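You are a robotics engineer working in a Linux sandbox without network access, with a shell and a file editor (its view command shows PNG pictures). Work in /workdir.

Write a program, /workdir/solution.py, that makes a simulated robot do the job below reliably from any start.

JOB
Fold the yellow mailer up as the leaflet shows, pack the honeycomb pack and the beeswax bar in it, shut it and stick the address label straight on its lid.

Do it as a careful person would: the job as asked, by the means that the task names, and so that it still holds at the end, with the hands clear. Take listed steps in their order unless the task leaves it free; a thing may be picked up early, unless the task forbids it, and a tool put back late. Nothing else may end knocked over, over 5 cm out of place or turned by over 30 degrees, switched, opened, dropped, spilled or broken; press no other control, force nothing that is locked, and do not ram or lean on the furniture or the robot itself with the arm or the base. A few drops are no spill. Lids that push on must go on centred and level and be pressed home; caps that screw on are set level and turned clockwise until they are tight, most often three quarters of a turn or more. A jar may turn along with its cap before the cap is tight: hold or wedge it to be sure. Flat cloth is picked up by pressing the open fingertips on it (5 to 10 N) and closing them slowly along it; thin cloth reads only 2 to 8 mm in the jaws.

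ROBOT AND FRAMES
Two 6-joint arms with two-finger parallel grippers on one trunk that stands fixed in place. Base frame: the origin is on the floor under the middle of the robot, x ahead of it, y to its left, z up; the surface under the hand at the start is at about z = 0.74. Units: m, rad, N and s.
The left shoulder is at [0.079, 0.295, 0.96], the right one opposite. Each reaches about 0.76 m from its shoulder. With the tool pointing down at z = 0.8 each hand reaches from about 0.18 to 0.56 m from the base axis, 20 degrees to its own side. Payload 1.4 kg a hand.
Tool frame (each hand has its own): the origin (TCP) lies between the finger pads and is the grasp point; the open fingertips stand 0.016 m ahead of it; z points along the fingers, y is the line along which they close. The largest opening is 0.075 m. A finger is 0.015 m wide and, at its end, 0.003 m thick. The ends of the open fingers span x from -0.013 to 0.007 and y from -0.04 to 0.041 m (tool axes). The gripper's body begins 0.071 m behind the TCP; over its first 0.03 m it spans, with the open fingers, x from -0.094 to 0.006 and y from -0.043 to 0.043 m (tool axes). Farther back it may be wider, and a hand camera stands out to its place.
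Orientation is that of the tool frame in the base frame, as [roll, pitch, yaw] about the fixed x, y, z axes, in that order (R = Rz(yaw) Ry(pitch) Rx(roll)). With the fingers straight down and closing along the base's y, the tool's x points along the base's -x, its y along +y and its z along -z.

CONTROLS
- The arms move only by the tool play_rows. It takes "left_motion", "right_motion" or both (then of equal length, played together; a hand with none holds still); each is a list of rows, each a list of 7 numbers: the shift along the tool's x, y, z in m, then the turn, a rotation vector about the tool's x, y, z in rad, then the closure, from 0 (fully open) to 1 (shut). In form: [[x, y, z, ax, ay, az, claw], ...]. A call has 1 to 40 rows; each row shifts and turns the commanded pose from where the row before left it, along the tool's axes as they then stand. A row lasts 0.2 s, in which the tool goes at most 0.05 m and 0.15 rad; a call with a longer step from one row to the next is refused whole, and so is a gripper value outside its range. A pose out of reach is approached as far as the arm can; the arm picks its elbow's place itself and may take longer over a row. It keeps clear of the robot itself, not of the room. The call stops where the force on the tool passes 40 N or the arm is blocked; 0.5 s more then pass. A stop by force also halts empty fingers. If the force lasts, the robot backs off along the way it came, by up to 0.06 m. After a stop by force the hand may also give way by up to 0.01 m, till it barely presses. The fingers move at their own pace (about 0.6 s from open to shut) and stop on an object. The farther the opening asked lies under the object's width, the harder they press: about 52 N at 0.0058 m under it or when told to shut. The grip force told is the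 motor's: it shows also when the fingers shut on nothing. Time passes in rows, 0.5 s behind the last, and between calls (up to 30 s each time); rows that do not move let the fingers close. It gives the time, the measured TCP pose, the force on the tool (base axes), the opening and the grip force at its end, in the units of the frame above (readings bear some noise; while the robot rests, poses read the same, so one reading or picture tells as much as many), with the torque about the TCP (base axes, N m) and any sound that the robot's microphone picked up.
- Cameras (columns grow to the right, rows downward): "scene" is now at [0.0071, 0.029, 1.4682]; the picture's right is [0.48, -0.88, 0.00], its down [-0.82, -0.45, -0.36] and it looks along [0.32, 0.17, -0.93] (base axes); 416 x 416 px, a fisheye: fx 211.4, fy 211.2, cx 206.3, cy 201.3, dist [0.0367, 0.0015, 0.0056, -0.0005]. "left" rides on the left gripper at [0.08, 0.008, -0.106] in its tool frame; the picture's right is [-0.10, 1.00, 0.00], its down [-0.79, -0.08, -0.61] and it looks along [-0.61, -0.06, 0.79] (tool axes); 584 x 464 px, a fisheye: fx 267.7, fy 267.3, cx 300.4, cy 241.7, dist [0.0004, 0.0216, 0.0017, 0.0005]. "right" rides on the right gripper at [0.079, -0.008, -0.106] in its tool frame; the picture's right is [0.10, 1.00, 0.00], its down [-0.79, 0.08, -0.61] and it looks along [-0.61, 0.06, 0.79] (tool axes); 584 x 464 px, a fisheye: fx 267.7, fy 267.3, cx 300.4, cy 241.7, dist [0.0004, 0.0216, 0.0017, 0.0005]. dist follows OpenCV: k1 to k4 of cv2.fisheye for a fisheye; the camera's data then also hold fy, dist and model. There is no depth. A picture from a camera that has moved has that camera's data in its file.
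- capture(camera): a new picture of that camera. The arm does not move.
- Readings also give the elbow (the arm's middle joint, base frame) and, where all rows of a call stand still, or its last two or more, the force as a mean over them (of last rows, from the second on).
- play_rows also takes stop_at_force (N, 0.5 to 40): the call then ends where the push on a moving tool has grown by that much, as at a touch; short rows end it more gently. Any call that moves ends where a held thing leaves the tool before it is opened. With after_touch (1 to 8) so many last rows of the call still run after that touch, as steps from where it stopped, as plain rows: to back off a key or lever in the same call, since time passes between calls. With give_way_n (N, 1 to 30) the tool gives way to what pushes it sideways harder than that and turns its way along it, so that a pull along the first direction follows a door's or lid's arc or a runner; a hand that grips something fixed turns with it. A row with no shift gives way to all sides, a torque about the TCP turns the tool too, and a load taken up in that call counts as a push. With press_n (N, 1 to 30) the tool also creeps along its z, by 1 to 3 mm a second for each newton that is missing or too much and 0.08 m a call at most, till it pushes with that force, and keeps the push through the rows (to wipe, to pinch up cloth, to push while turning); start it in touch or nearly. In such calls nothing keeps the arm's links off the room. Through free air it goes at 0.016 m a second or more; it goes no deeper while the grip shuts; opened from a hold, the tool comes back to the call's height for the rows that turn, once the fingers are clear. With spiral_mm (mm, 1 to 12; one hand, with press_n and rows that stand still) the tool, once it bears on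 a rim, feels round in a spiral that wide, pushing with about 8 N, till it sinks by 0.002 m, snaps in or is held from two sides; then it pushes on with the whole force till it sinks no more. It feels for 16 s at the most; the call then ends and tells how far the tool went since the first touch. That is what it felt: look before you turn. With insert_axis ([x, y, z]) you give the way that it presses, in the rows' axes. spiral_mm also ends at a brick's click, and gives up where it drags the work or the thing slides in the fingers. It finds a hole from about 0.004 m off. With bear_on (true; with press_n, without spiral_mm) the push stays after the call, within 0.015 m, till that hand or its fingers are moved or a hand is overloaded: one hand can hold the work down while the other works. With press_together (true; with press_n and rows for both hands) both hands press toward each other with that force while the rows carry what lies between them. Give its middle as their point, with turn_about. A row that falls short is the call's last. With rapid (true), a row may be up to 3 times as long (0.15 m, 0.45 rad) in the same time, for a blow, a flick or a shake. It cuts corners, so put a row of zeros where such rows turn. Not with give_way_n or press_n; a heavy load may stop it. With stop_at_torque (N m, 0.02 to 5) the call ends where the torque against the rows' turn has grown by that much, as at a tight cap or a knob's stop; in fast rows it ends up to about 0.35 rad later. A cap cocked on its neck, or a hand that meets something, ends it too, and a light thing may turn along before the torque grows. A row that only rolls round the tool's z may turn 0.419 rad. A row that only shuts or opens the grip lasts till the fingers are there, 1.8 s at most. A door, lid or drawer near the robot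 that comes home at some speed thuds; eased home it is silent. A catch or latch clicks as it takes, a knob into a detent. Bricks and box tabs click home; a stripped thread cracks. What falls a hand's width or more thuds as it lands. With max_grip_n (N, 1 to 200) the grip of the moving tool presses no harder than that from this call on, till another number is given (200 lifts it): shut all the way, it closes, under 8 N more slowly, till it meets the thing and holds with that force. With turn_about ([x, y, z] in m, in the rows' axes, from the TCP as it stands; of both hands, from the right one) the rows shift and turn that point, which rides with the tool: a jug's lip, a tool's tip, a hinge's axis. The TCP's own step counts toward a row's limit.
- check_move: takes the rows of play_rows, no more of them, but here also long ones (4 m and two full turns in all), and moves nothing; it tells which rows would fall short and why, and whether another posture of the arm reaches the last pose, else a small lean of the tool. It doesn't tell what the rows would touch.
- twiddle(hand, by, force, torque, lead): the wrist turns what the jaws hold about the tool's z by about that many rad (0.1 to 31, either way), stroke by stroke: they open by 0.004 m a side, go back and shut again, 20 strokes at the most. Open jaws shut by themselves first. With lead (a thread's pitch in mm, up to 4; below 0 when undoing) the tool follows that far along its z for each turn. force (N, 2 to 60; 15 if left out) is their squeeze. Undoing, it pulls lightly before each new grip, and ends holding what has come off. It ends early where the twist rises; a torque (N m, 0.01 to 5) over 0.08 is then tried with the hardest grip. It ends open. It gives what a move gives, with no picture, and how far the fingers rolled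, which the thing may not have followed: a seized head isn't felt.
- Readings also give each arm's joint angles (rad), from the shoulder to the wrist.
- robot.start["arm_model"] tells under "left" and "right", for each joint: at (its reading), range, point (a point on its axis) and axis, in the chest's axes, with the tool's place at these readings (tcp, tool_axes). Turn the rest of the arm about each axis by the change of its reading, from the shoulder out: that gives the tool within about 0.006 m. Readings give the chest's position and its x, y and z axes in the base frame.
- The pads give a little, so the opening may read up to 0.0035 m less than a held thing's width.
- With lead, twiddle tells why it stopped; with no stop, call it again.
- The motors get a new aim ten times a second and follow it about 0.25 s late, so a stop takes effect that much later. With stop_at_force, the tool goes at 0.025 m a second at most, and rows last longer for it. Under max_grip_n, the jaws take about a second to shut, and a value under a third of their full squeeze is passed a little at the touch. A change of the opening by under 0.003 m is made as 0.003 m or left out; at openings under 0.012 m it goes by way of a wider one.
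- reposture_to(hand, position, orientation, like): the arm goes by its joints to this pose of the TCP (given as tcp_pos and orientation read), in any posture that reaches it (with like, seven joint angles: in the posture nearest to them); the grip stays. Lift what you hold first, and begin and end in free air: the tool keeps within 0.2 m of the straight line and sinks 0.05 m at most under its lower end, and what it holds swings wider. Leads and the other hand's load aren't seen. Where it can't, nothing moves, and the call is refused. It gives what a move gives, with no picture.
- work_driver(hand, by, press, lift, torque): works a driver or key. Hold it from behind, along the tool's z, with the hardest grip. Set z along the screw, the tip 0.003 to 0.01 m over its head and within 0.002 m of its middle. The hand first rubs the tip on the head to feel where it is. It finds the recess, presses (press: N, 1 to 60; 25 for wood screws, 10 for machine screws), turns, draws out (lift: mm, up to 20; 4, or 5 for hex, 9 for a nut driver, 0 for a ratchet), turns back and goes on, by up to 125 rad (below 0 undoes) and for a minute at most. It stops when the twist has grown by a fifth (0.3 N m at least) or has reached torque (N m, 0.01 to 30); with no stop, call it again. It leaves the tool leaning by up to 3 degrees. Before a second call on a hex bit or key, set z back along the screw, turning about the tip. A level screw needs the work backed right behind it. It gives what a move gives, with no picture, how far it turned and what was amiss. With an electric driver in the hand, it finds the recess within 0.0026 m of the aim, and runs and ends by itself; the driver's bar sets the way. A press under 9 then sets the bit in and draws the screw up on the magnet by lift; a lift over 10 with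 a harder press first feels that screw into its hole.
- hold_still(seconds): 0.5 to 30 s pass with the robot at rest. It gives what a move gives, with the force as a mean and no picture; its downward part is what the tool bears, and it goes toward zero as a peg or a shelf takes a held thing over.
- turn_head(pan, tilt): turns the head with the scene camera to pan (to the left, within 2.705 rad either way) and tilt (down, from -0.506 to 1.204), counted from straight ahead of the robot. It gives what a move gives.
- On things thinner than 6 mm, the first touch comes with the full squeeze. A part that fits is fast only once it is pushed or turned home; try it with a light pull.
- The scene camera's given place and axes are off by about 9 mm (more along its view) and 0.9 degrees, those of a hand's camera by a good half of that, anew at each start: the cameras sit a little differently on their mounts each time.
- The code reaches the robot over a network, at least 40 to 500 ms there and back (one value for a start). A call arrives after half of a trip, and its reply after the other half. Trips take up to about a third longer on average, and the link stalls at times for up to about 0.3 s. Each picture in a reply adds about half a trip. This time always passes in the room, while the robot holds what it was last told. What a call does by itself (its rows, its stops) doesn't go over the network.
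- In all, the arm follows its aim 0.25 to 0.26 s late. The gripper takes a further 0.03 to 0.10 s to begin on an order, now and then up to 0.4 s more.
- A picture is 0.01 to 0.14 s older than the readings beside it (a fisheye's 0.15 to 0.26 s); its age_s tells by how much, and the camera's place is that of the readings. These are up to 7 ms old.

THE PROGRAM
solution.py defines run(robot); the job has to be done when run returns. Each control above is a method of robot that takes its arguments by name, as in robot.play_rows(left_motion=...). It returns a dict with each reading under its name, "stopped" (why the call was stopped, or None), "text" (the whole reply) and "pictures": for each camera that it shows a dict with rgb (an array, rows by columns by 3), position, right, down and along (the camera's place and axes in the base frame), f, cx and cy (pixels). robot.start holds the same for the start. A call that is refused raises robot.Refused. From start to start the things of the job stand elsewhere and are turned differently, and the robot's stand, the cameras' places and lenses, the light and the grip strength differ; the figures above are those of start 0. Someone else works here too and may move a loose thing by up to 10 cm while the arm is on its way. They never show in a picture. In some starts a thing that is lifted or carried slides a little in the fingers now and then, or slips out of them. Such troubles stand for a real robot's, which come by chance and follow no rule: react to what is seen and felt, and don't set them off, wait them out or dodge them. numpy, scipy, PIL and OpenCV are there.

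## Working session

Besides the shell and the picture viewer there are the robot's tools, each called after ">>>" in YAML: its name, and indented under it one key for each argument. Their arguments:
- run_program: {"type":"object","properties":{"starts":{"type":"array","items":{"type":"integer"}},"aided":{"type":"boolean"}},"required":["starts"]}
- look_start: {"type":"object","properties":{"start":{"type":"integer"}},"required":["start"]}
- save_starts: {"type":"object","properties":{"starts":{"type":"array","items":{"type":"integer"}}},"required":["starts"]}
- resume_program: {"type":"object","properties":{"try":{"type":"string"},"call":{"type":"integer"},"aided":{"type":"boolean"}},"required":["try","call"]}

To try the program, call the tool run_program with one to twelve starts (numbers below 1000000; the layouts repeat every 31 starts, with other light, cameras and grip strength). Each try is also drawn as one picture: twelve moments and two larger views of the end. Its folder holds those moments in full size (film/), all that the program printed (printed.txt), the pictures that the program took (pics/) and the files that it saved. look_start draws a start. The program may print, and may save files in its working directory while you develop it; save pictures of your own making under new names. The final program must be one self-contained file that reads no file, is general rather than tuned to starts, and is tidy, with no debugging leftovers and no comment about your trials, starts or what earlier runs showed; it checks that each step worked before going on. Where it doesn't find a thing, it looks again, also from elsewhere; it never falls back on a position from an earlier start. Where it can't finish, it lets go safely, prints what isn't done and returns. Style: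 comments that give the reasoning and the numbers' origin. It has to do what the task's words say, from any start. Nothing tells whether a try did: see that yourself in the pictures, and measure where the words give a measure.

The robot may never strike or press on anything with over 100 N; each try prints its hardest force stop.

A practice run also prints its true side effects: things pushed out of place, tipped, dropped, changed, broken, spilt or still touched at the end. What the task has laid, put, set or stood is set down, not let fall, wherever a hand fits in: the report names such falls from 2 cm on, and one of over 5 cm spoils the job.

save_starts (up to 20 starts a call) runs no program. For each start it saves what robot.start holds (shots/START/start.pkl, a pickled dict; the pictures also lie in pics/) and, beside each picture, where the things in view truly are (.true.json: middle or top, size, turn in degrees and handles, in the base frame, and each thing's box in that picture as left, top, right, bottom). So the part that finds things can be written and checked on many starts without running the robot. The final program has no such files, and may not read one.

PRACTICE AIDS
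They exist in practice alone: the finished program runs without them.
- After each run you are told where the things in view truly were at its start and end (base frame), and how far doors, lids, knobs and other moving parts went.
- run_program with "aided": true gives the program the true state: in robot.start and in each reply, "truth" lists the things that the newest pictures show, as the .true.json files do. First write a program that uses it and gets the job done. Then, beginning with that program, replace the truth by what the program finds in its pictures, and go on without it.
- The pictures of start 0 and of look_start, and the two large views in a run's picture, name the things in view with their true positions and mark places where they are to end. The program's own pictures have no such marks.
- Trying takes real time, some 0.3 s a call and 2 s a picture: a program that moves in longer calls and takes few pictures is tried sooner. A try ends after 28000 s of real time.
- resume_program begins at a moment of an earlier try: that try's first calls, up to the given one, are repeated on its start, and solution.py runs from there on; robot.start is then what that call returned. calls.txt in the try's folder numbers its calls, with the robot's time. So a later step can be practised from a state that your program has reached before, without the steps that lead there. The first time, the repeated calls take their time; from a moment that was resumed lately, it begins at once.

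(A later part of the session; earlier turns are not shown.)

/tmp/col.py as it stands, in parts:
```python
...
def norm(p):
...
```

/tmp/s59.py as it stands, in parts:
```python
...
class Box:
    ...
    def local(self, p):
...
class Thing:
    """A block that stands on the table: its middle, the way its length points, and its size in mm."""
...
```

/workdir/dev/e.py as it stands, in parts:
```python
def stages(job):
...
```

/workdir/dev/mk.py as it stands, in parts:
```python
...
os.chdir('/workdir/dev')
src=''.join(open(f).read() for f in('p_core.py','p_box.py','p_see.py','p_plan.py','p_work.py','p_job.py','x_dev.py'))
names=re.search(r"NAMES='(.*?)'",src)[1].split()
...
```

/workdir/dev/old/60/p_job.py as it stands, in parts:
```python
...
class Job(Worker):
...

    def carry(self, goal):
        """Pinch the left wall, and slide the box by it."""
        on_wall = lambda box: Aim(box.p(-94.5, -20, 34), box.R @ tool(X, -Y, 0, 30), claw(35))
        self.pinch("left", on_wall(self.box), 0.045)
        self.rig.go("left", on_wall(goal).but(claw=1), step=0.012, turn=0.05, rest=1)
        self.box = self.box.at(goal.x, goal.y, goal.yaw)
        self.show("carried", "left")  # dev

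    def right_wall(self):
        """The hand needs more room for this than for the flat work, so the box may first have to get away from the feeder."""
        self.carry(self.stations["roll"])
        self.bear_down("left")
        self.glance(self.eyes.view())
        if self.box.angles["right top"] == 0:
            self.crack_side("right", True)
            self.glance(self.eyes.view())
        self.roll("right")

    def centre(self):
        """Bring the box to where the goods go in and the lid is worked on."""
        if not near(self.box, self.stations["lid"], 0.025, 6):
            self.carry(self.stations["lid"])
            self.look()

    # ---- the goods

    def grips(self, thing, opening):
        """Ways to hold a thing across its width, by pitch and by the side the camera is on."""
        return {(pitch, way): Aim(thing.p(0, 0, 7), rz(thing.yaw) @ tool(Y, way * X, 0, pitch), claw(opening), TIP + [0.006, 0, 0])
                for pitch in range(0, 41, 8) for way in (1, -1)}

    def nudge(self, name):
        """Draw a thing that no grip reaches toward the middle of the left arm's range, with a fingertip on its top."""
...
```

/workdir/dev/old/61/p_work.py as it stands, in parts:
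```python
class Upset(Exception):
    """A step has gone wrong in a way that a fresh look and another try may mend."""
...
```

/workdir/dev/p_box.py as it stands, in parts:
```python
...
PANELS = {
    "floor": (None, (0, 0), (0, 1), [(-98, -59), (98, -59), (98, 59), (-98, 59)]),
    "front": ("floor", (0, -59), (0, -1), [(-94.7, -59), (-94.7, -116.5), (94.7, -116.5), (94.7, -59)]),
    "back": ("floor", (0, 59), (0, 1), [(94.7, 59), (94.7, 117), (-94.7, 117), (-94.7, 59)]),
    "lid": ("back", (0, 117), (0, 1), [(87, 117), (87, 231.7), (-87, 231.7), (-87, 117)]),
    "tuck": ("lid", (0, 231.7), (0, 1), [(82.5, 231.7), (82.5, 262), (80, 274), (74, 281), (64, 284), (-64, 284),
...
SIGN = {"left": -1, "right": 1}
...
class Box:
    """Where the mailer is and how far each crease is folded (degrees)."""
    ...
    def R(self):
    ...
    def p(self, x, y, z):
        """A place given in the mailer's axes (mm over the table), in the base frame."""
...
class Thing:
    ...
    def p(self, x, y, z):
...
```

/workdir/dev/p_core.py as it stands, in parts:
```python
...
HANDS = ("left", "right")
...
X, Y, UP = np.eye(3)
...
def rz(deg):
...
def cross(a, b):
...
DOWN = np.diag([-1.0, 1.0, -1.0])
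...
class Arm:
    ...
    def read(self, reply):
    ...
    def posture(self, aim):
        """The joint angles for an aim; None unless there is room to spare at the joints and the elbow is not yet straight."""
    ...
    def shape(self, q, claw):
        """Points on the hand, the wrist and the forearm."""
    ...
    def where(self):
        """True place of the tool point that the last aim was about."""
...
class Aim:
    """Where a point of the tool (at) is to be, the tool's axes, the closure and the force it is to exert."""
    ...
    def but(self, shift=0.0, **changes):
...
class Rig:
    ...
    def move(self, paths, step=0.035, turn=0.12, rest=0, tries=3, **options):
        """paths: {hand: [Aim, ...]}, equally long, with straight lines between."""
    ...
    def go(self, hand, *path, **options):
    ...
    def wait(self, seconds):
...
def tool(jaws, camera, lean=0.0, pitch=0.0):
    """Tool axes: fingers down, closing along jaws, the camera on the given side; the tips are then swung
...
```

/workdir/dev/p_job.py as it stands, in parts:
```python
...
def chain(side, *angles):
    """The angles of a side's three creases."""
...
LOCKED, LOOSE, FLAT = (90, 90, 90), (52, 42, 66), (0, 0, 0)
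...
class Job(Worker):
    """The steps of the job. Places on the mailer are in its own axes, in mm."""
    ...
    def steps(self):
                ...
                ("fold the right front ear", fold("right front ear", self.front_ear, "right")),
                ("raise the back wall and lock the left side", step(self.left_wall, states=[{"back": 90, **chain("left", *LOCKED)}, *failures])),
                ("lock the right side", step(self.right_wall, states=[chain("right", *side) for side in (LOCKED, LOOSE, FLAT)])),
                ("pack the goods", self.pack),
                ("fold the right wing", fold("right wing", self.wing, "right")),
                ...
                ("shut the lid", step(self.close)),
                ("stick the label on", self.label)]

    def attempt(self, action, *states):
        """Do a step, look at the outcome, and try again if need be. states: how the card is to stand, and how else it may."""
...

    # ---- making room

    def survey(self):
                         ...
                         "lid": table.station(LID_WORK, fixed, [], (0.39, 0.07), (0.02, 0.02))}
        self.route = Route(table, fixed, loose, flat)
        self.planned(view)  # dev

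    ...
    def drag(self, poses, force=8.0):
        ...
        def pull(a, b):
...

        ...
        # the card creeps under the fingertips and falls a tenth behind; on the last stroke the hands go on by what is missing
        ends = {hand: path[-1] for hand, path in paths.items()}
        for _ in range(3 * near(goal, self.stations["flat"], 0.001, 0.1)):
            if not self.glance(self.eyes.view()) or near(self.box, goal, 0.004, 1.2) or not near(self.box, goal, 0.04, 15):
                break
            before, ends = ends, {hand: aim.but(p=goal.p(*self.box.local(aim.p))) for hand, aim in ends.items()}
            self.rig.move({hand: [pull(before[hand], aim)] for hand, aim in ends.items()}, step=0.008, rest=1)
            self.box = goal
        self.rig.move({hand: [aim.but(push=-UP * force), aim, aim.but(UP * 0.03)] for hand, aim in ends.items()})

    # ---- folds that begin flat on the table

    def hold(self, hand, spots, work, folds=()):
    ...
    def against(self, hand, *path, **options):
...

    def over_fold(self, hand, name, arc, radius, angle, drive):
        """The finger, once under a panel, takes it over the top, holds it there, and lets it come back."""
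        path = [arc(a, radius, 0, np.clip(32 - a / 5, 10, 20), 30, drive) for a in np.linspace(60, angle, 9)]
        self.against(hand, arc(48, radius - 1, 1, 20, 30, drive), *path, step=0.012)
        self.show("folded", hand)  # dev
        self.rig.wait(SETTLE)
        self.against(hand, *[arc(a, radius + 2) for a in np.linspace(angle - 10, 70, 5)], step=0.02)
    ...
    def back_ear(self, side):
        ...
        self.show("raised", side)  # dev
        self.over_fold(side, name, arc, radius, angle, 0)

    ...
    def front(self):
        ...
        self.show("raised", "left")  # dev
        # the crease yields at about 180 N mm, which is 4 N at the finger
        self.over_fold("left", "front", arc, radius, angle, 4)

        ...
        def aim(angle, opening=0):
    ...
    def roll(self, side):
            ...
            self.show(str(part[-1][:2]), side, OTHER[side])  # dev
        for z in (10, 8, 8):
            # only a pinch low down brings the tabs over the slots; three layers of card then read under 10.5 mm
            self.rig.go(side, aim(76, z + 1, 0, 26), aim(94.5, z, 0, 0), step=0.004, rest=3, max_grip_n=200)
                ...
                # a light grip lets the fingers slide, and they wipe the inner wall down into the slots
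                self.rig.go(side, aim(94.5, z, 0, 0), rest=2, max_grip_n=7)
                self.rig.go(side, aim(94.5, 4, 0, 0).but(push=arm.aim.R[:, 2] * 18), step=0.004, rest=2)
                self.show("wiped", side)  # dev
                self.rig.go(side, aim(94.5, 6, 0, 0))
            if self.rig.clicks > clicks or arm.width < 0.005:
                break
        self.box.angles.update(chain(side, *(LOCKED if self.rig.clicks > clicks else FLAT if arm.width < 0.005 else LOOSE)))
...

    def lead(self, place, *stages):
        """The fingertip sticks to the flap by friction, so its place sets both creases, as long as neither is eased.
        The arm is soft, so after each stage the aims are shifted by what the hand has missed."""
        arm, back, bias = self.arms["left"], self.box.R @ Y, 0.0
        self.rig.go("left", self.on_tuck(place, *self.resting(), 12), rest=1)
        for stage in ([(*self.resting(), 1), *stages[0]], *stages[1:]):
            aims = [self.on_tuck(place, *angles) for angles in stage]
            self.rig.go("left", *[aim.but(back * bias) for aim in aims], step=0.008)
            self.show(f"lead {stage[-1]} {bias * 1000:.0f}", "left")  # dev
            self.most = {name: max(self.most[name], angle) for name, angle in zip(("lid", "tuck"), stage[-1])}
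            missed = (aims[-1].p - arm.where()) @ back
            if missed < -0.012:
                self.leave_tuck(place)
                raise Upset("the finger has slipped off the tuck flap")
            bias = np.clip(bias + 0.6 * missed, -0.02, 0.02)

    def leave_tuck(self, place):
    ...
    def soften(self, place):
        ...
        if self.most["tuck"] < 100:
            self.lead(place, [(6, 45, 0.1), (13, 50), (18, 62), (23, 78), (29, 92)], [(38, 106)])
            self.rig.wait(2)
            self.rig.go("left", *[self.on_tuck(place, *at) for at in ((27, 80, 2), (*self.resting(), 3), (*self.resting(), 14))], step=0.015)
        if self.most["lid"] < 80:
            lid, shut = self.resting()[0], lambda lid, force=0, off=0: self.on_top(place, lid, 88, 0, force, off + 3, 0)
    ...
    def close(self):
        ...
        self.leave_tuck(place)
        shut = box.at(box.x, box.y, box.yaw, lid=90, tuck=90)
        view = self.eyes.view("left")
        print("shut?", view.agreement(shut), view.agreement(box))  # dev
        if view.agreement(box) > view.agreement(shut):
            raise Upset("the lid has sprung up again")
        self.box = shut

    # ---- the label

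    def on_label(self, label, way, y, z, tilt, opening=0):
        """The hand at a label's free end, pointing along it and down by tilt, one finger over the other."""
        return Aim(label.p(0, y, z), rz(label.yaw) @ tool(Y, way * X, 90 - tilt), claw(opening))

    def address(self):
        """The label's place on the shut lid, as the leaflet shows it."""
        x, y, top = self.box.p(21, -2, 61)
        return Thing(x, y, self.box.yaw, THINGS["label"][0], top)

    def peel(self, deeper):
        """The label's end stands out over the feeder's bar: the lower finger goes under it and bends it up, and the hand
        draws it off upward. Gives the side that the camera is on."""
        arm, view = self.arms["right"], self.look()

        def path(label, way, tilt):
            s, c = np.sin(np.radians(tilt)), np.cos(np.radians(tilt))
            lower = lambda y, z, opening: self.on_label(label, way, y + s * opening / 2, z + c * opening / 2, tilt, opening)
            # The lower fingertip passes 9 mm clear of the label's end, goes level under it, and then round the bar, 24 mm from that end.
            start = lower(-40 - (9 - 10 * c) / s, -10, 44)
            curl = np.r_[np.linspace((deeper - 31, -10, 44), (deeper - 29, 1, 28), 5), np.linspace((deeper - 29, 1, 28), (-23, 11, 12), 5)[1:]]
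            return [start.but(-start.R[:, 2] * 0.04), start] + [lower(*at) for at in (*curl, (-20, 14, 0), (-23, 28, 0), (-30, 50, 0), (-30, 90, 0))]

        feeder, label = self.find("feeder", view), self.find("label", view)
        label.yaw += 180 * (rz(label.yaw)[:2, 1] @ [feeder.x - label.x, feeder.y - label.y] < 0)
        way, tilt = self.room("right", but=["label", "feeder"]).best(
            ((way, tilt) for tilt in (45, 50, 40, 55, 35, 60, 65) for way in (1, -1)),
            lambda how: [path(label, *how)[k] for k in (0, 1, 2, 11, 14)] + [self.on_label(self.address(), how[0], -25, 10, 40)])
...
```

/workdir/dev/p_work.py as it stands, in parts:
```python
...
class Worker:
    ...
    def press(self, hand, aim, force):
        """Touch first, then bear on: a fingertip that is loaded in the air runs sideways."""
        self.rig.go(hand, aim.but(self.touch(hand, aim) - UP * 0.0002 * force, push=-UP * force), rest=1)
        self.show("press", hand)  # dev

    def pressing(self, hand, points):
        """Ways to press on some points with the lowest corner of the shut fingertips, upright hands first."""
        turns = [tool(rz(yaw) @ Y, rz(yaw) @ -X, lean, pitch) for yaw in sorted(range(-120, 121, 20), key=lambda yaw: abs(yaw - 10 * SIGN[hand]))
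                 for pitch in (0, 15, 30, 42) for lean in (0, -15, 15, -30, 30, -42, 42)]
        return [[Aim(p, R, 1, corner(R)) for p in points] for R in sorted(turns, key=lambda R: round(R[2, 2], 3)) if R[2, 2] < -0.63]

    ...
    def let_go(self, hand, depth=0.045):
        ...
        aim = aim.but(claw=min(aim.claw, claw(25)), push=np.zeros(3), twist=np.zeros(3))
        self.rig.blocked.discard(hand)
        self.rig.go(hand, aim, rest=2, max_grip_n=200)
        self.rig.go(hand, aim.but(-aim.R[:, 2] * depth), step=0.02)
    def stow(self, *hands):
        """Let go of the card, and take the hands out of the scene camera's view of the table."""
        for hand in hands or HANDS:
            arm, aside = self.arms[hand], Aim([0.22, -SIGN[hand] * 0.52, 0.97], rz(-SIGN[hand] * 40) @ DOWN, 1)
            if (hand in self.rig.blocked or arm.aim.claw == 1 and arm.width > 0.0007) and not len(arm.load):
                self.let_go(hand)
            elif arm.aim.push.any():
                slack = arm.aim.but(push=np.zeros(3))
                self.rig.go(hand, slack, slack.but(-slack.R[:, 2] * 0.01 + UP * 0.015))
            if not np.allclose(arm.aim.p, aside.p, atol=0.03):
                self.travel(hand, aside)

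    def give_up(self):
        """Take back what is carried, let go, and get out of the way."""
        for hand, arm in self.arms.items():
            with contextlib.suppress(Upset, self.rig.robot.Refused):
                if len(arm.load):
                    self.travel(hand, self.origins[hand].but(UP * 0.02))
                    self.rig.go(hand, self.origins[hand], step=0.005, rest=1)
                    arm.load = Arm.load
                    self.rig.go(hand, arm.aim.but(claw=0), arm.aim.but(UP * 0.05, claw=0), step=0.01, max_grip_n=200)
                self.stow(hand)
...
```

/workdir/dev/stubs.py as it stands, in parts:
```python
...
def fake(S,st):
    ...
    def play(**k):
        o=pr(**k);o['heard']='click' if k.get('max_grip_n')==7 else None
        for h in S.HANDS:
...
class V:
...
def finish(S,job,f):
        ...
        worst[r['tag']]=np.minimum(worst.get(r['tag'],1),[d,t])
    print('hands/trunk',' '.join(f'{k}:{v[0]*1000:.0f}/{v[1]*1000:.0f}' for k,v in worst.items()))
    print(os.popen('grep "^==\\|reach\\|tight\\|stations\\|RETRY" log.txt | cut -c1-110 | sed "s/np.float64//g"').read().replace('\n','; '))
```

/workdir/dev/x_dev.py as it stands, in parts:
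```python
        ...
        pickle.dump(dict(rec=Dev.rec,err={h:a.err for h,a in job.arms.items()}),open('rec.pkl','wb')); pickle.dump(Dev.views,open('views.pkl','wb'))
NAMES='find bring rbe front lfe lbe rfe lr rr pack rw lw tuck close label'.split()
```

```bash
cd /workdir/dev
cat > /tmp/ed.py <<'E'
import sys
def sub(f,a,b):
    s=open(f).read()
    if s.count(a)!=1: print('!!!',f,s.count(a),a[:70]); return
    open(f,'w').write(s.replace(a,b))
E
python3 - <<'E'
import sys;sys.path.insert(0,'/tmp')
from ed import sub
W,J='p_work.py','p_job.py'
sub(W,'''        """Touch first, then bear on: a fingertip that is loaded in the air runs sideways."""
        self.rig.go(hand, aim.but(self.touch(hand, aim) - UP * 0.0002 * force, push=-UP * force), rest=1)
        self.show("press", hand)  # dev
''','''        """Touch first, then bear on: a fingertip that is loaded in the air runs sideways."""
        arm = self.arms[hand]
        self.rig.go(hand, aim.but(self.touch(hand, aim) - UP * 0.0002 * force, push=-UP * force), rest=1)
        self.show("press", hand)  # dev
        # a hand that leans bends more than is allowed for
        if arm.force[2] < 0.9 * force:
            self.rig.go(hand, arm.aim.but(push=-UP * min(2.1 * force - arm.force[2], 1.5 * force)), rest=1)
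            self.show("more", hand)  # dev
''')
sub(W,'''        """Let go of the card, and take the hands out of the scene camera's view of the table."""
        for hand in hands or HANDS:
            arm, aside = self.arms[hand], Aim([0.22, -SIGN[hand] * 0.52, 0.97], rz(-SIGN[hand] * 40) @ DOWN, 1)
            if (hand in self.rig.blocked or arm.aim.claw == 1 and arm.width > 0.0007) and not len(arm.load):
                self.let_go(hand)
            elif arm.aim.push.any():
                slack = arm.aim.but(push=np.zeros(3))
                self.rig.go(hand, slack, slack.but(-slack.R[:, 2] * 0.01 + UP * 0.015))
            if not np.allclose(arm.aim.p, aside.p, atol=0.03):
                self.travel(hand, aside)
''','''        """Let go of the card, and take the hands out of the scene camera's view of the table."""
        for hand in hands or HANDS:
            with contextlib.suppress(Upset):
                self.withdraw(hand)
            # a hand that has met something on the way backs off from there and looks for another way
            if hand in self.rig.blocked:
                self.withdraw(hand)

    def withdraw(self, hand):
        arm, aside = self.arms[hand], Aim([0.22, -SIGN[hand] * 0.52, 0.97], rz(-SIGN[hand] * 40) @ DOWN, 1)
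        blocked = hand in self.rig.blocked
        self.rig.blocked.discard(hand)
        if (blocked or arm.aim.claw == 1) and arm.width > 0.0007 and not len(arm.load):
            self.let_go(hand)
        elif blocked or arm.aim.push.any():
            slack = arm.aim.but(push=np.zeros(3))
            self.rig.go(hand, slack, slack.but(-slack.R[:, 2] * 0.01 + UP * 0.015))
        if not np.allclose(arm.aim.p, aside.p, atol=0.03):
            self.travel(hand, aside)
''')
sub(W,'''        self.rig.blocked.discard(hand)
        self.rig.go(hand, aim, rest=2, max_grip_n=200)''','''        self.rig.go(hand, aim, rest=2, max_grip_n=200)''')
sub(J,'''        ends = {hand: path[-1] for hand, path in paths.items()}
        for _ in range(3 * near(goal, self.stations["flat"], 0.001, 0.1)):
            if not self.glance(self.eyes.view()) or near(self.box, goal, 0.004, 1.2) or not near(self.box, goal, 0.04, 15):
                break
            before, ends = ends, {hand: aim.but(p=goal.p(*self.box.local(aim.p))) for hand, aim in ends.items()}
            self.rig.move({hand: [pull(before[hand], aim)] for hand, aim in ends.items()}, step=0.008, rest=1)
            self.box = goal
''','''        ends = {hand: path[-1] for hand, path in paths.items()}
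        for metres, degrees in [(0.025, 10), (0.015, 6), (0.01, 4)] * near(goal, self.stations["flat"], 0.001, 0.1):
            # if the miss is large or does not shrink, the fingertips are slipping, and a new stroke does better
            if not self.glance(self.eyes.view()) or near(self.box, goal, 0.004, 1.2) or not near(self.box, goal, metres, degrees):
                break
            farther = {hand: aim.but(p=goal.p(*self.box.local(aim.p))) for hand, aim in ends.items()}
            if any(self.arms[hand].posture(aim) is None for hand, aim in farther.items()):
                break
            self.rig.move({hand: [pull(ends[hand], aim)] for hand, aim in farther.items()}, step=0.008, rest=1)
            self.box, ends = goal, farther
''')
sub(J,'''    def over_fold(self, hand, name, arc, radius, angle, drive):
        """The finger, once under a panel, takes it over the top, holds it there, and lets it come back."""
        path = [arc(a, radius, 0, np.clip(32 - a / 5, 10, 20), 30, drive) for a in np.linspace(60, angle, 9)]
        self.against(hand, arc(48, radius - 1, 1, 20, 30, drive), *path, step=0.012)
        self.show("folded", hand)  # dev
''','''    def over_fold(self, hand, name, arc, radius, angle, drive=0, force=None):
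        """The finger, once under a panel, takes it over the top, on till it bears down with some force, and lets it come back."""
        path = [arc(a, radius, 0, np.clip(32 - a / 5, 10, 20), 30, drive) for a in np.linspace(60, angle, 9)]
        self.against(hand, arc(48, radius - 1, 1, 20, 30, drive), *path, step=0.012)
        self.show("folded", hand)  # dev
        for more in (3, 6, 9, 12):
            if force and self.arms[hand].force[2] < force:
                self.against(hand, arc(angle + more, radius, 0, 10, 30, drive), rest=1)
                self.show("farther", hand)  # dev
''')
sub(J,'self.over_fold(side, name, arc, radius, angle, 0)','self.over_fold(side, name, arc, radius, angle)')
sub(J,'''        # the crease yields at about 180 N mm, which is 4 N at the finger
        self.over_fold("left", "front", arc, radius, angle, 4)''','''        # The crease yields at about 180 N mm, which is 4 N at the finger. Near the end the ears meet the floor, and 15 N take the
        # wall to 142 degrees; it then rests at 85. With less, the ears would stand too high for the sides to be rolled over them.
        self.over_fold("left", "front", arc, radius, angle, 4, 15)''')
sub(J,'''                ("raise the back wall and lock the left side", step(self.left_wall, states=[{"back": 90, **chain("left", *LOCKED)}, *failures])),
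                ("lock the right side", step(self.right_wall, states=[chain("right", *side) for side in (LOCKED, LOOSE, FLAT)])),
''','''                ("raise the back wall and lock the left side", partial(self.lock, self.left_wall, {"back": 90, **chain("left", *LOCKED)}, *failures)),
                ("lock the right side", partial(self.lock, self.right_wall, *[chain("right", *side) for side in (LOCKED, LOOSE, FLAT)])),
''')
sub(J,'''    # ---- making room
''','''    def lock(self, action, *states):
        """Only the clicks of its two tabs tell a side that is locked from one that merely stands."""
        clicks = self.rig.clicks
        for _ in range(3):
            self.attempt(action, *states)
            if self.rig.clicks >= clicks + 2:
                return
        print("A side stands, but its tabs were not heard to click.")

    # ---- making room
''')
sub(J,'''        self.route = Route(table, fixed, loose, flat)
''','''        # With the label's length pointing at the right shoulder, that wrist can lay it with the camera on either side, and the arms
        # do not cross. 6 degrees less than that is the middle of the wrist's range.
        lid = self.stations["lid"]
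        ahead, left = (lid.p(0, 0, 0) - self.arms["right"].point[0])[:2]
        self.stations["label"] = lid.at(lid.x, lid.y, np.degrees(np.arctan2(left, ahead)) - 96)
        self.route = Route(table, fixed, loose, flat)
''')
sub(J,'''        for z in (10, 8, 8):
''','''        for z, grip, force in ((10, 7, 18), (8, 7, 18), (8, 12, 25)):
''')
sub(J,'''rest=2, max_grip_n=7)
                self.rig.go(side, aim(94.5, 4, 0, 0).but(push=arm.aim.R[:, 2] * 18), step=0.004, rest=2)''','''rest=2, max_grip_n=grip)
                self.rig.go(side, aim(94.5, 4, 0, 0).but(push=arm.aim.R[:, 2] * force), step=0.004, rest=2)''')
sub(J,'''            if self.rig.clicks > clicks or arm.width < 0.005:
                break''','''            if self.rig.clicks >= clicks + 2 or arm.width < 0.005:
                break''')
sub(J,'''    def lead(self, place, *stages):
        """The fingertip sticks to the flap by friction, so its place sets both creases, as long as neither is eased.
        The arm is soft, so after each stage the aims are shifted by what the hand has missed."""
        arm, back, bias = self.arms["left"], self.box.R @ Y, 0.0
        self.rig.go("left", self.on_tuck(place, *self.resting(), 12), rest=1)
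        for stage in ([(*self.resting(), 1), *stages[0]], *stages[1:]):
            aims = [self.on_tuck(place, *angles) for angles in stage]
            self.rig.go("left", *[aim.but(back * bias) for aim in aims], step=0.008)
            self.show(f"lead {stage[-1]} {bias * 1000:.0f}", "left")  # dev
            self.most = {name: max(self.most[name], angle) for name, angle in zip(("lid", "tuck"), stage[-1])}
            missed = (aims[-1].p - arm.where()) @ back
            if missed < -0.012:
                self.leave_tuck(place)
                raise Upset("the finger has slipped off the tuck flap")
            bias = np.clip(bias + 0.6 * missed, -0.02, 0.02)
''','''    def felt(self):
        """The flap's angle, as told by how near to the lid's crease the fingertip on it is (law of cosines)."""
        span = np.linalg.norm((self.box.local(self.arms["left"].where()) - [0, 59, 59.3])[1:])
        return np.degrees(np.arccos(np.clip((span ** 2 - 114.7 ** 2 - 39 ** 2) / (2 * 114.7 * 39), -1, 1))) + 1

    def lead(self, place, *stages, until=180):
        """The fingertip sticks to the flap by friction, so its place sets both creases, as long as neither is eased.
        The arm is soft, so after each stage the aims are shifted by what the hand has missed. It ends early at a flap's angle (until)."""
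        arm, back, bias = self.arms["left"], self.box.R @ Y, 0.0
        self.rig.go("left", self.on_tuck(place, *self.resting(), 12), rest=1)
        for stage in ([(*self.resting(), 1), *stages[0]], *stages[1:]):
            aims = [self.on_tuck(place, *angles) for angles in stage]
            self.rig.go("left", *[aim.but(back * bias) for aim in aims], step=0.008)
            self.show(f"lead {stage[-1]} {bias * 1000:.0f} felt {self.felt():.0f}", "left")  # dev
            self.most = {name: max(self.most[name], angle) for name, angle in zip(("lid", "tuck"), stage[-1])}
            if self.felt() >= until:
                return
            # with no flap to bear on, the push carries the finger on
            missed = (aims[-1].p - arm.where()) @ back
            if missed + bias < -0.014:
                self.leave_tuck(place)
                raise Upset("the finger has slipped off the tuck flap")
            bias = np.clip(bias + 0.6 * missed, -0.02, 0.02)
''')
sub(J,'''            self.lead(place, [(6, 45, 0.1), (13, 50), (18, 62), (23, 78), (29, 92)], [(38, 106)])
            self.rig.wait(2)
            self.rig.go("left", *[self.on_tuck(place, *at) for at in ((27, 80, 2), (*self.resting(), 3), (*self.resting(), 14))], step=0.015)
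''','''            # from about 112 degrees on, the finger would slide off the flap's end
            self.lead(place, [(6, 45, 0.1), (13, 50), (18, 62), (23, 78), (26, 85)], [(27, 92)], [(28, 99)], [(29, 105)], [(30, 110)], until=101)
            self.most["tuck"] = np.clip(self.felt(), 101, 110)
            self.rig.wait(2)
            # the way back keeps in front of the flap's end, in case that has sprung past the finger
            eased = self.on_tuck(place, 27, 80, 2)
            self.rig.go("left", eased, *[eased.but(p=self.box.p(place[0], *at)) for at in ((-50, 175), (-45, 215))], step=0.015)
''')
sub(J,'''        shut = box.at(box.x, box.y, box.yaw, lid=90, tuck=90)
        view = self.eyes.view("left")
        print("shut?", view.agreement(shut), view.agreement(box))  # dev
        if view.agreement(box) > view.agreement(shut):
            raise Upset("the lid has sprung up again")
        self.box = shut
''','''        shut = self.locate(self.eyes.view(), box.at(box.x, box.y, box.yaw, lid=90, tuck=90))[0]
        view, self.box = self.eyes.view("left"), box.at(shut.x, shut.y, shut.yaw)
        print("shut?", view.agreement(shut), view.agreement(self.box))  # dev
        if view.agreement(shut) < max(view.agreement(self.box), 0):
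            raise Upset("the lid has sprung up again")
        self.box = shut
''')
sub(J,'''                ("stick the label on", self.label)]''','''                ("turn the box for the label", step(self.turn_box)),
                ("stick the label on", self.label)]''')
sub(J,'''    # ---- the label

''','''    # ---- the label

    def turn_box(self):
        """The shut box is too wide for the jaws, so the hands squeeze it between their fingertips, low on its ends."""
        goal = self.stations["label"]
        for _ in range(4):
            box = self.box
            if near(box, goal, 0.025, 7):
                return
            way = np.array([goal.x - box.x, goal.y - box.y, (goal.yaw - box.yaw + 180) % 360 - 180])
            poses, paths = [box.at(*(way * part + [box.x, box.y, box.yaw])) for part in np.linspace(0, 1, 7)], {}
            for hand, s in SIGN.items():
                places = [(poses[0], 125), *[(pose, 102) for pose in poses], (poses[-1], 125)]
                turns = [tool(-s * X, -Y, lean, pitch) for lean in (30, 22) for pitch in (10, 20, 0, 30, 40, -10)]
                paths[hand] = self.room(hand, beside=[], but=PANELS).best([Aim(pose.p(s * x, 0, 20), pose.R @ R, 1) for pose, x in places] for R in turns)
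                self.travel(hand, paths[hand][0])
            self.confirm()
            # the table holds each end back with about 1 N, which a squeeze of 5 N passes on by friction
            squeezed = {hand: [b.but(push=pose.R @ X * -5 * SIGN[hand] + (b.p - a.p) / max(np.linalg.norm(b.p - a.p), 0.002))
                               for pose, a, b in zip(poses, path[1:2] + path[1:], path[1:])] for hand, path in paths.items()}
            self.rig.move({hand: [path[1], *squeezed[hand]] for hand, path in paths.items()}, step=0.01, turn=0.06, rest=1)
            self.box = poses[-1]
            self.show("turned", *HANDS)  # dev
            self.rig.move({hand: path[-2:] for hand, path in paths.items()}, step=0.015)
            self.look()
        raise Upset("the box does not turn")

''')
sub('x_dev.py','tuck close label','tuck close turn label')
E
sed -i 's/^NAMES=\(.*\)close turn label/NAMES=\1close turn label/' x_dev.py; grep -n "^NAMES" x_dev.py; cat dry2.py dry3.py
```

```text
139:NAMES='find bring rbe front lfe lbe rfe lr rr pack rw lw tuck close turn label'.split()
"""dry2.py RUN:START FROM TO : run stages kinematically from a saved state (looks are stubbed)"""
from stubs import *
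S=loadsol();r,st=sys.argv[1].split(':');d=f'/workdir/runs/{int(r):03d}_start{st}';f=fake(S,st)
raw=pickle.load(open(f'{d}/state_{sys.argv[2]}.pkl','rb'));L=S.Loader(io.BytesIO(zlib.decompress(raw['data'])));L.robot=S.Spy(f);job=L.load()['job'];S.Dev.job=job;f.load(job)
for h,a in job.arms.items(): f.r.update({h+'_tcp_pos':list(a.p),h+'_orientation':list(Rot.from_matrix(a.R).as_euler('xyz'))})
stub(S,f);N=S.NAMES
for name,(_,g) in list(zip(N,job.steps()))[N.index(sys.argv[2]):N.index(sys.argv[3])+1]: job.tag=name;S.print('==',name);g()
finish(S,job,f)
"""dry3.py RUN:START [TO]: whole job kinematically, from the survey view of a run; looks are stubbed"""
from stubs import *
S=loadsol();r,st=sys.argv[1].split(':');d=f'/workdir/runs/{int(r):03d}_start{st}';f=fake(S,st)
P=pickle.load(open(d+'/plan.pkl','rb'));view=S.View(P['lens'],P['p'],P['R']);view.source=('scene',None,None)
job=S.Job(S.Spy(f));S.Dev.job=job;S.Eyes.view=lambda s,*a:view;S.Job.calibrate=lambda s,n:None;job.survey();stub(S,f)
for name,(_,g) in list(zip(S.NAMES,job.steps()))[1:]:
    job.tag=name;S.print('==',name);g()
    if sys.argv[2:]==[name]: break
finish(S,job,f)
```

```bash
cd /workdir/dev; python3 - <<'E'
import sys,re;sys.path.insert(0,'/tmp')
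from ed import sub
W,J='p_work.py','p_job.py'
s=open(J).read()
a=s.index("        # With the label's length pointing at");b=s.index("        self.route = Route(table")
s=s[:a]+s[b:]
a=s.index("    def turn_box(self):");b=s.index("    def on_label(")
s=s[:a]+'''    def carry(self, goal):
        """The shut box is too wide for the jaws, so the hands squeeze it between their fingertips, low on its ends, and slide it."""
        box, paths = self.box, {}
        way = np.array([goal.x - box.x, goal.y - box.y, (goal.yaw - box.yaw + 180) % 360 - 180])
        poses = [box.at(*(way * part + [box.x, box.y, box.yaw])) for part in np.linspace(0, 1, 7)]
        places = [(poses[0], 125), *[(pose, 102) for pose in poses], (poses[-1], 125)]
        for hand, s in SIGN.items():
            turns = [tool(-s * X, -Y, lean, pitch) for lean in (30, 22) for pitch in (10, 20, 0, 30, 40, -10)]
            paths[hand] = self.room(hand, beside=[], but=PANELS).best([Aim(pose.p(s * x, 0, 20), pose.R @ R, 1) for pose, x in places] for R in turns)
            self.travel(hand, paths[hand][0])
        self.confirm()
        # the table holds each end back with about 1 N, which a squeeze of 5 N passes on by friction
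        pushes = {hand: [b.but(push=pose.R @ X * -5 * SIGN[hand] + (b.p - a.p) / max(np.linalg.norm(b.p - a.p), 0.002))
                         for pose, a, b in zip(poses, path[1:2] + path[1:], path[1:])] for hand, path in paths.items()}
        self.rig.move({hand: [path[1], *pushes[hand]] for hand, path in paths.items()}, step=0.01, turn=0.06, rest=1)
        self.box = poses[-1]
        self.show("turned", *HANDS)  # dev
        self.rig.move({hand: path[-2:] for hand, path in paths.items()}, step=0.015)

    def turn_box(self):
        """With the label's length pointing at the right shoulder, that wrist can lay it with the camera on either side, and the
        arms do not cross. 6 degrees short of that is the middle of the wrist's range."""
        lid = self.stations["lid"]
        ahead, left = (lid.p(0, 0, 0) - self.arms["right"].point[0])[:2]
        goal = lid.at(lid.x, lid.y, np.degrees(np.arctan2(left, ahead)) - 96)
        for _ in range(4):
            if not near(self.box, goal, 0.025, 7):
                with contextlib.suppress(Upset):
                    self.carry(goal)
                self.look()

'''+s[b:]
s=s.replace('step(self.turn_box))','self.turn_box)')
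open(J,'w').write(s)
E
python3 mk.py find label
cat > dry4.py <<'E'
"""dry4.py START...: turn + label kinematically for any layout, from true places"""
from stubs import *
from t_peel import lab,S
import copy
for st in map(int,sys.argv[1:]):
    f=fake(S,st);job=S.Job(S.Spy(f));S.Dev.job=job;S.Dev.rec=[]
    if st==int(sys.argv[1]): stub(S,f)
    l=lab(st);c=l.p(0,42,0);job.things=dict(label=l,feeder=S.Thing(c[0],c[1],l.yaw,(120,112,76)))
    A={n:90 for n in S.PANELS};job.box=S.Box(.39,.07,-90,A);job.stations=dict(lid=S.Box(.39,.07,-90))
    S.print('== start',st);job.tag='stow';job.stow();job.tag='turn';job.turn_box();job.tag='label'
    try: job.label()
    except Exception as e: S.print('RETRY',repr(e))
    worst={}
    for r in S.Dev.rec:
        P=[job.arms[h].shape(r['q'][h],1-r['w'][h]/0.075) for h in S.HANDS]
        d=min(cKDTree(P[0]).query(P[1],distance_upper_bound=.1)[0].min(),.1);t=min(cKDTree(S.TRUNK).query(np.vstack(P),distance_upper_bound=.1)[0].min(),.1)
        worst[r['tag']]=np.minimum(worst.get(r['tag'],1),[d,t])
    S.print('== clear',' '.join(f'{k}:{v[0]*1000:.0f}/{v[1]*1000:.0f}' for k,v in worst.items() if k!='stow'))
print(os.popen('grep "^==\\|reach\\|tight\\|peel \\|RETRY" log.txt | cut -c1-110 | sed "s/np.float64//g"').read().replace('\n','; ').replace('== start','\n'))
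E
time python3 dry4.py $(seq 0 30)
```

```text
 0; peel 1 45; == clear turn:100/45 label:28/53; 
 1; peel 1 45; == clear turn:100/45 label:28/53; 
 2; peel 1 45; == clear turn:100/45 label:28/53; 
 3; peel 1 45; == clear turn:100/45 label:28/53; 
 4; peel -1 45; == clear turn:100/45 label:28/55; 
 5; peel 1 45; == clear turn:100/45 label:28/53; 
 6; peel 1 45; == clear turn:100/45 label:28/53; 
 7; peel 1 55; == clear turn:100/45 label:28/41; 
 8; tight right 0.32; peel 1 65; == clear turn:100/45 label:28/39; 
 9; peel -1 45; == clear turn:100/45 label:28/55; 
 10; peel 1 50; == clear turn:100/45 label:28/53; 
 11; peel -1 45; == clear turn:100/45 label:28/55; 
 12; peel 1 55; == clear turn:100/45 label:28/38; 
 13; peel 1 45; == clear turn:100/45 label:28/53; 
 14; peel 1 45; == clear turn:100/45 label:28/53; 
 15; peel 1 50; == clear turn:100/45 label:28/48; 
 16; peel 1 45; == clear turn:100/45 label:28/53; 
 17; peel -1 45; == clear turn:100/45 label:28/55; 
 18; peel -1 45; == clear turn:100/45 label:28/48; 
 19; peel 1 50; == clear turn:100/45 label:28/53; 
 20; peel 1 45; == clear turn:100/45 label:28/53; 
 21; peel 1 45; == clear turn:100/45 label:28/53; 
 22; peel 1 55; == clear turn:100/45 label:28/45; 
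 23; peel 1 45; == clear turn:100/45 label:28/53; 
 24; peel -1 45; == clear turn:100/45 label:28/55; 
 25; peel 1 45; == clear turn:100/45 label:28/53; 
 26; peel 1 60; == clear turn:100/45 label:28/48; 
 27; peel 1 60; == clear turn:100/45 label:28/43; 
 28; peel 1 45; == clear turn:100/45 label:28/53; 
 29; peel -1 45; == clear turn:100/45 label:28/55; 
 30; peel 1 45; == clear turn:100/45 label:28/53; 
real	2m20.121s
user	2m19.408s
sys	0m0.317s
```

```bash
cd /workdir/dev; sed -i "s/o\['heard'\]='click' if/o['heard']='click, click' if/" stubs.py; time python3 dry3.py 62:15 2>&1 | tail -12 | cut -c1-1500
```

```text
    self.attempt(partial(self.bring, 0.008, 2.5))
    ~~~~~~~~~~~~^^^^^^^^^^^^^^^^^^^^^^^^^^^^^^^^^
  File "/workdir/solution.py", line 1145, in attempt
    action()
    ~~~~~~^^
  File "/workdir/solution.py", line 1211, in bring
    self.drag(poses[:int(np.ceil((len(poses) - 1) / strokes)) + 1])
    ~~~~~~~~~^^^^^^^^^^^^^^^^^^^^^^^^^^^^^^^^^^^^^^^^^^^^^^^^^^^^^^
  File "/workdir/solution.py", line 1248, in drag
    for metres, degrees in [(0.025, 10), (0.015, 6), (0.01, 4)] * near(goal, self.stations["flat"], 0.001, 0.1):
                           ~~~~~~~~~~~~~~~~~~~~~~~~~~~~~~~~~~~~~^~~~~~~~~~~~~~~~~~~~~~~~~~~~~~~~~~~~~~~~~~~~~~~
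TypeError: can't multiply sequence by non-int of type 'numpy.bool'
real	0m9.717s
user	0m9.512s
sys	0m0.249s
```

```bash
cd /workdir/dev; python3 - <<'E'
import sys,re;sys.path.insert(0,'/tmp')
from ed import sub
sub('p_job.py','''        for metres, degrees in [(0.025, 10), (0.015, 6), (0.01, 4)] * near(goal, self.stations["flat"], 0.001, 0.1):''','''        for metres, degrees in ((0.025, 10), (0.015, 6), (0.01, 4)) if near(goal, self.stations["flat"], 0.001, 0.1) else ():''')
E
python3 mk.py find label; time python3 dry3.py 62:15 2>&1 | tail -12 | cut -c1-1500
```

```text
time 950 calls 361
hands/trunk :100/100 bring:100/87 rbe:49/100 front:36/41 lfe:43/100 lbe:58/100 rfe:37/100 lr:51/81 rr:45/57 pack:100/47 rw:85/100 lw:85/100 tuck:100/59 close:40/100 turn:100/45 label:28/53
stations [((0.4), (-0.075)), ((0.4), (-0.005)), ((0.39), np.; == bring; == rbe; == front; == lfe; == lbe; == rfe; tight left 0.76; == lr; == rr; == pack; tight left 0.78; tight left 0.72; == rw; == lw; == tuck; == close; == turn; == label; 
real	1m12.356s
user	1m12.229s
sys	0m0.204s
```

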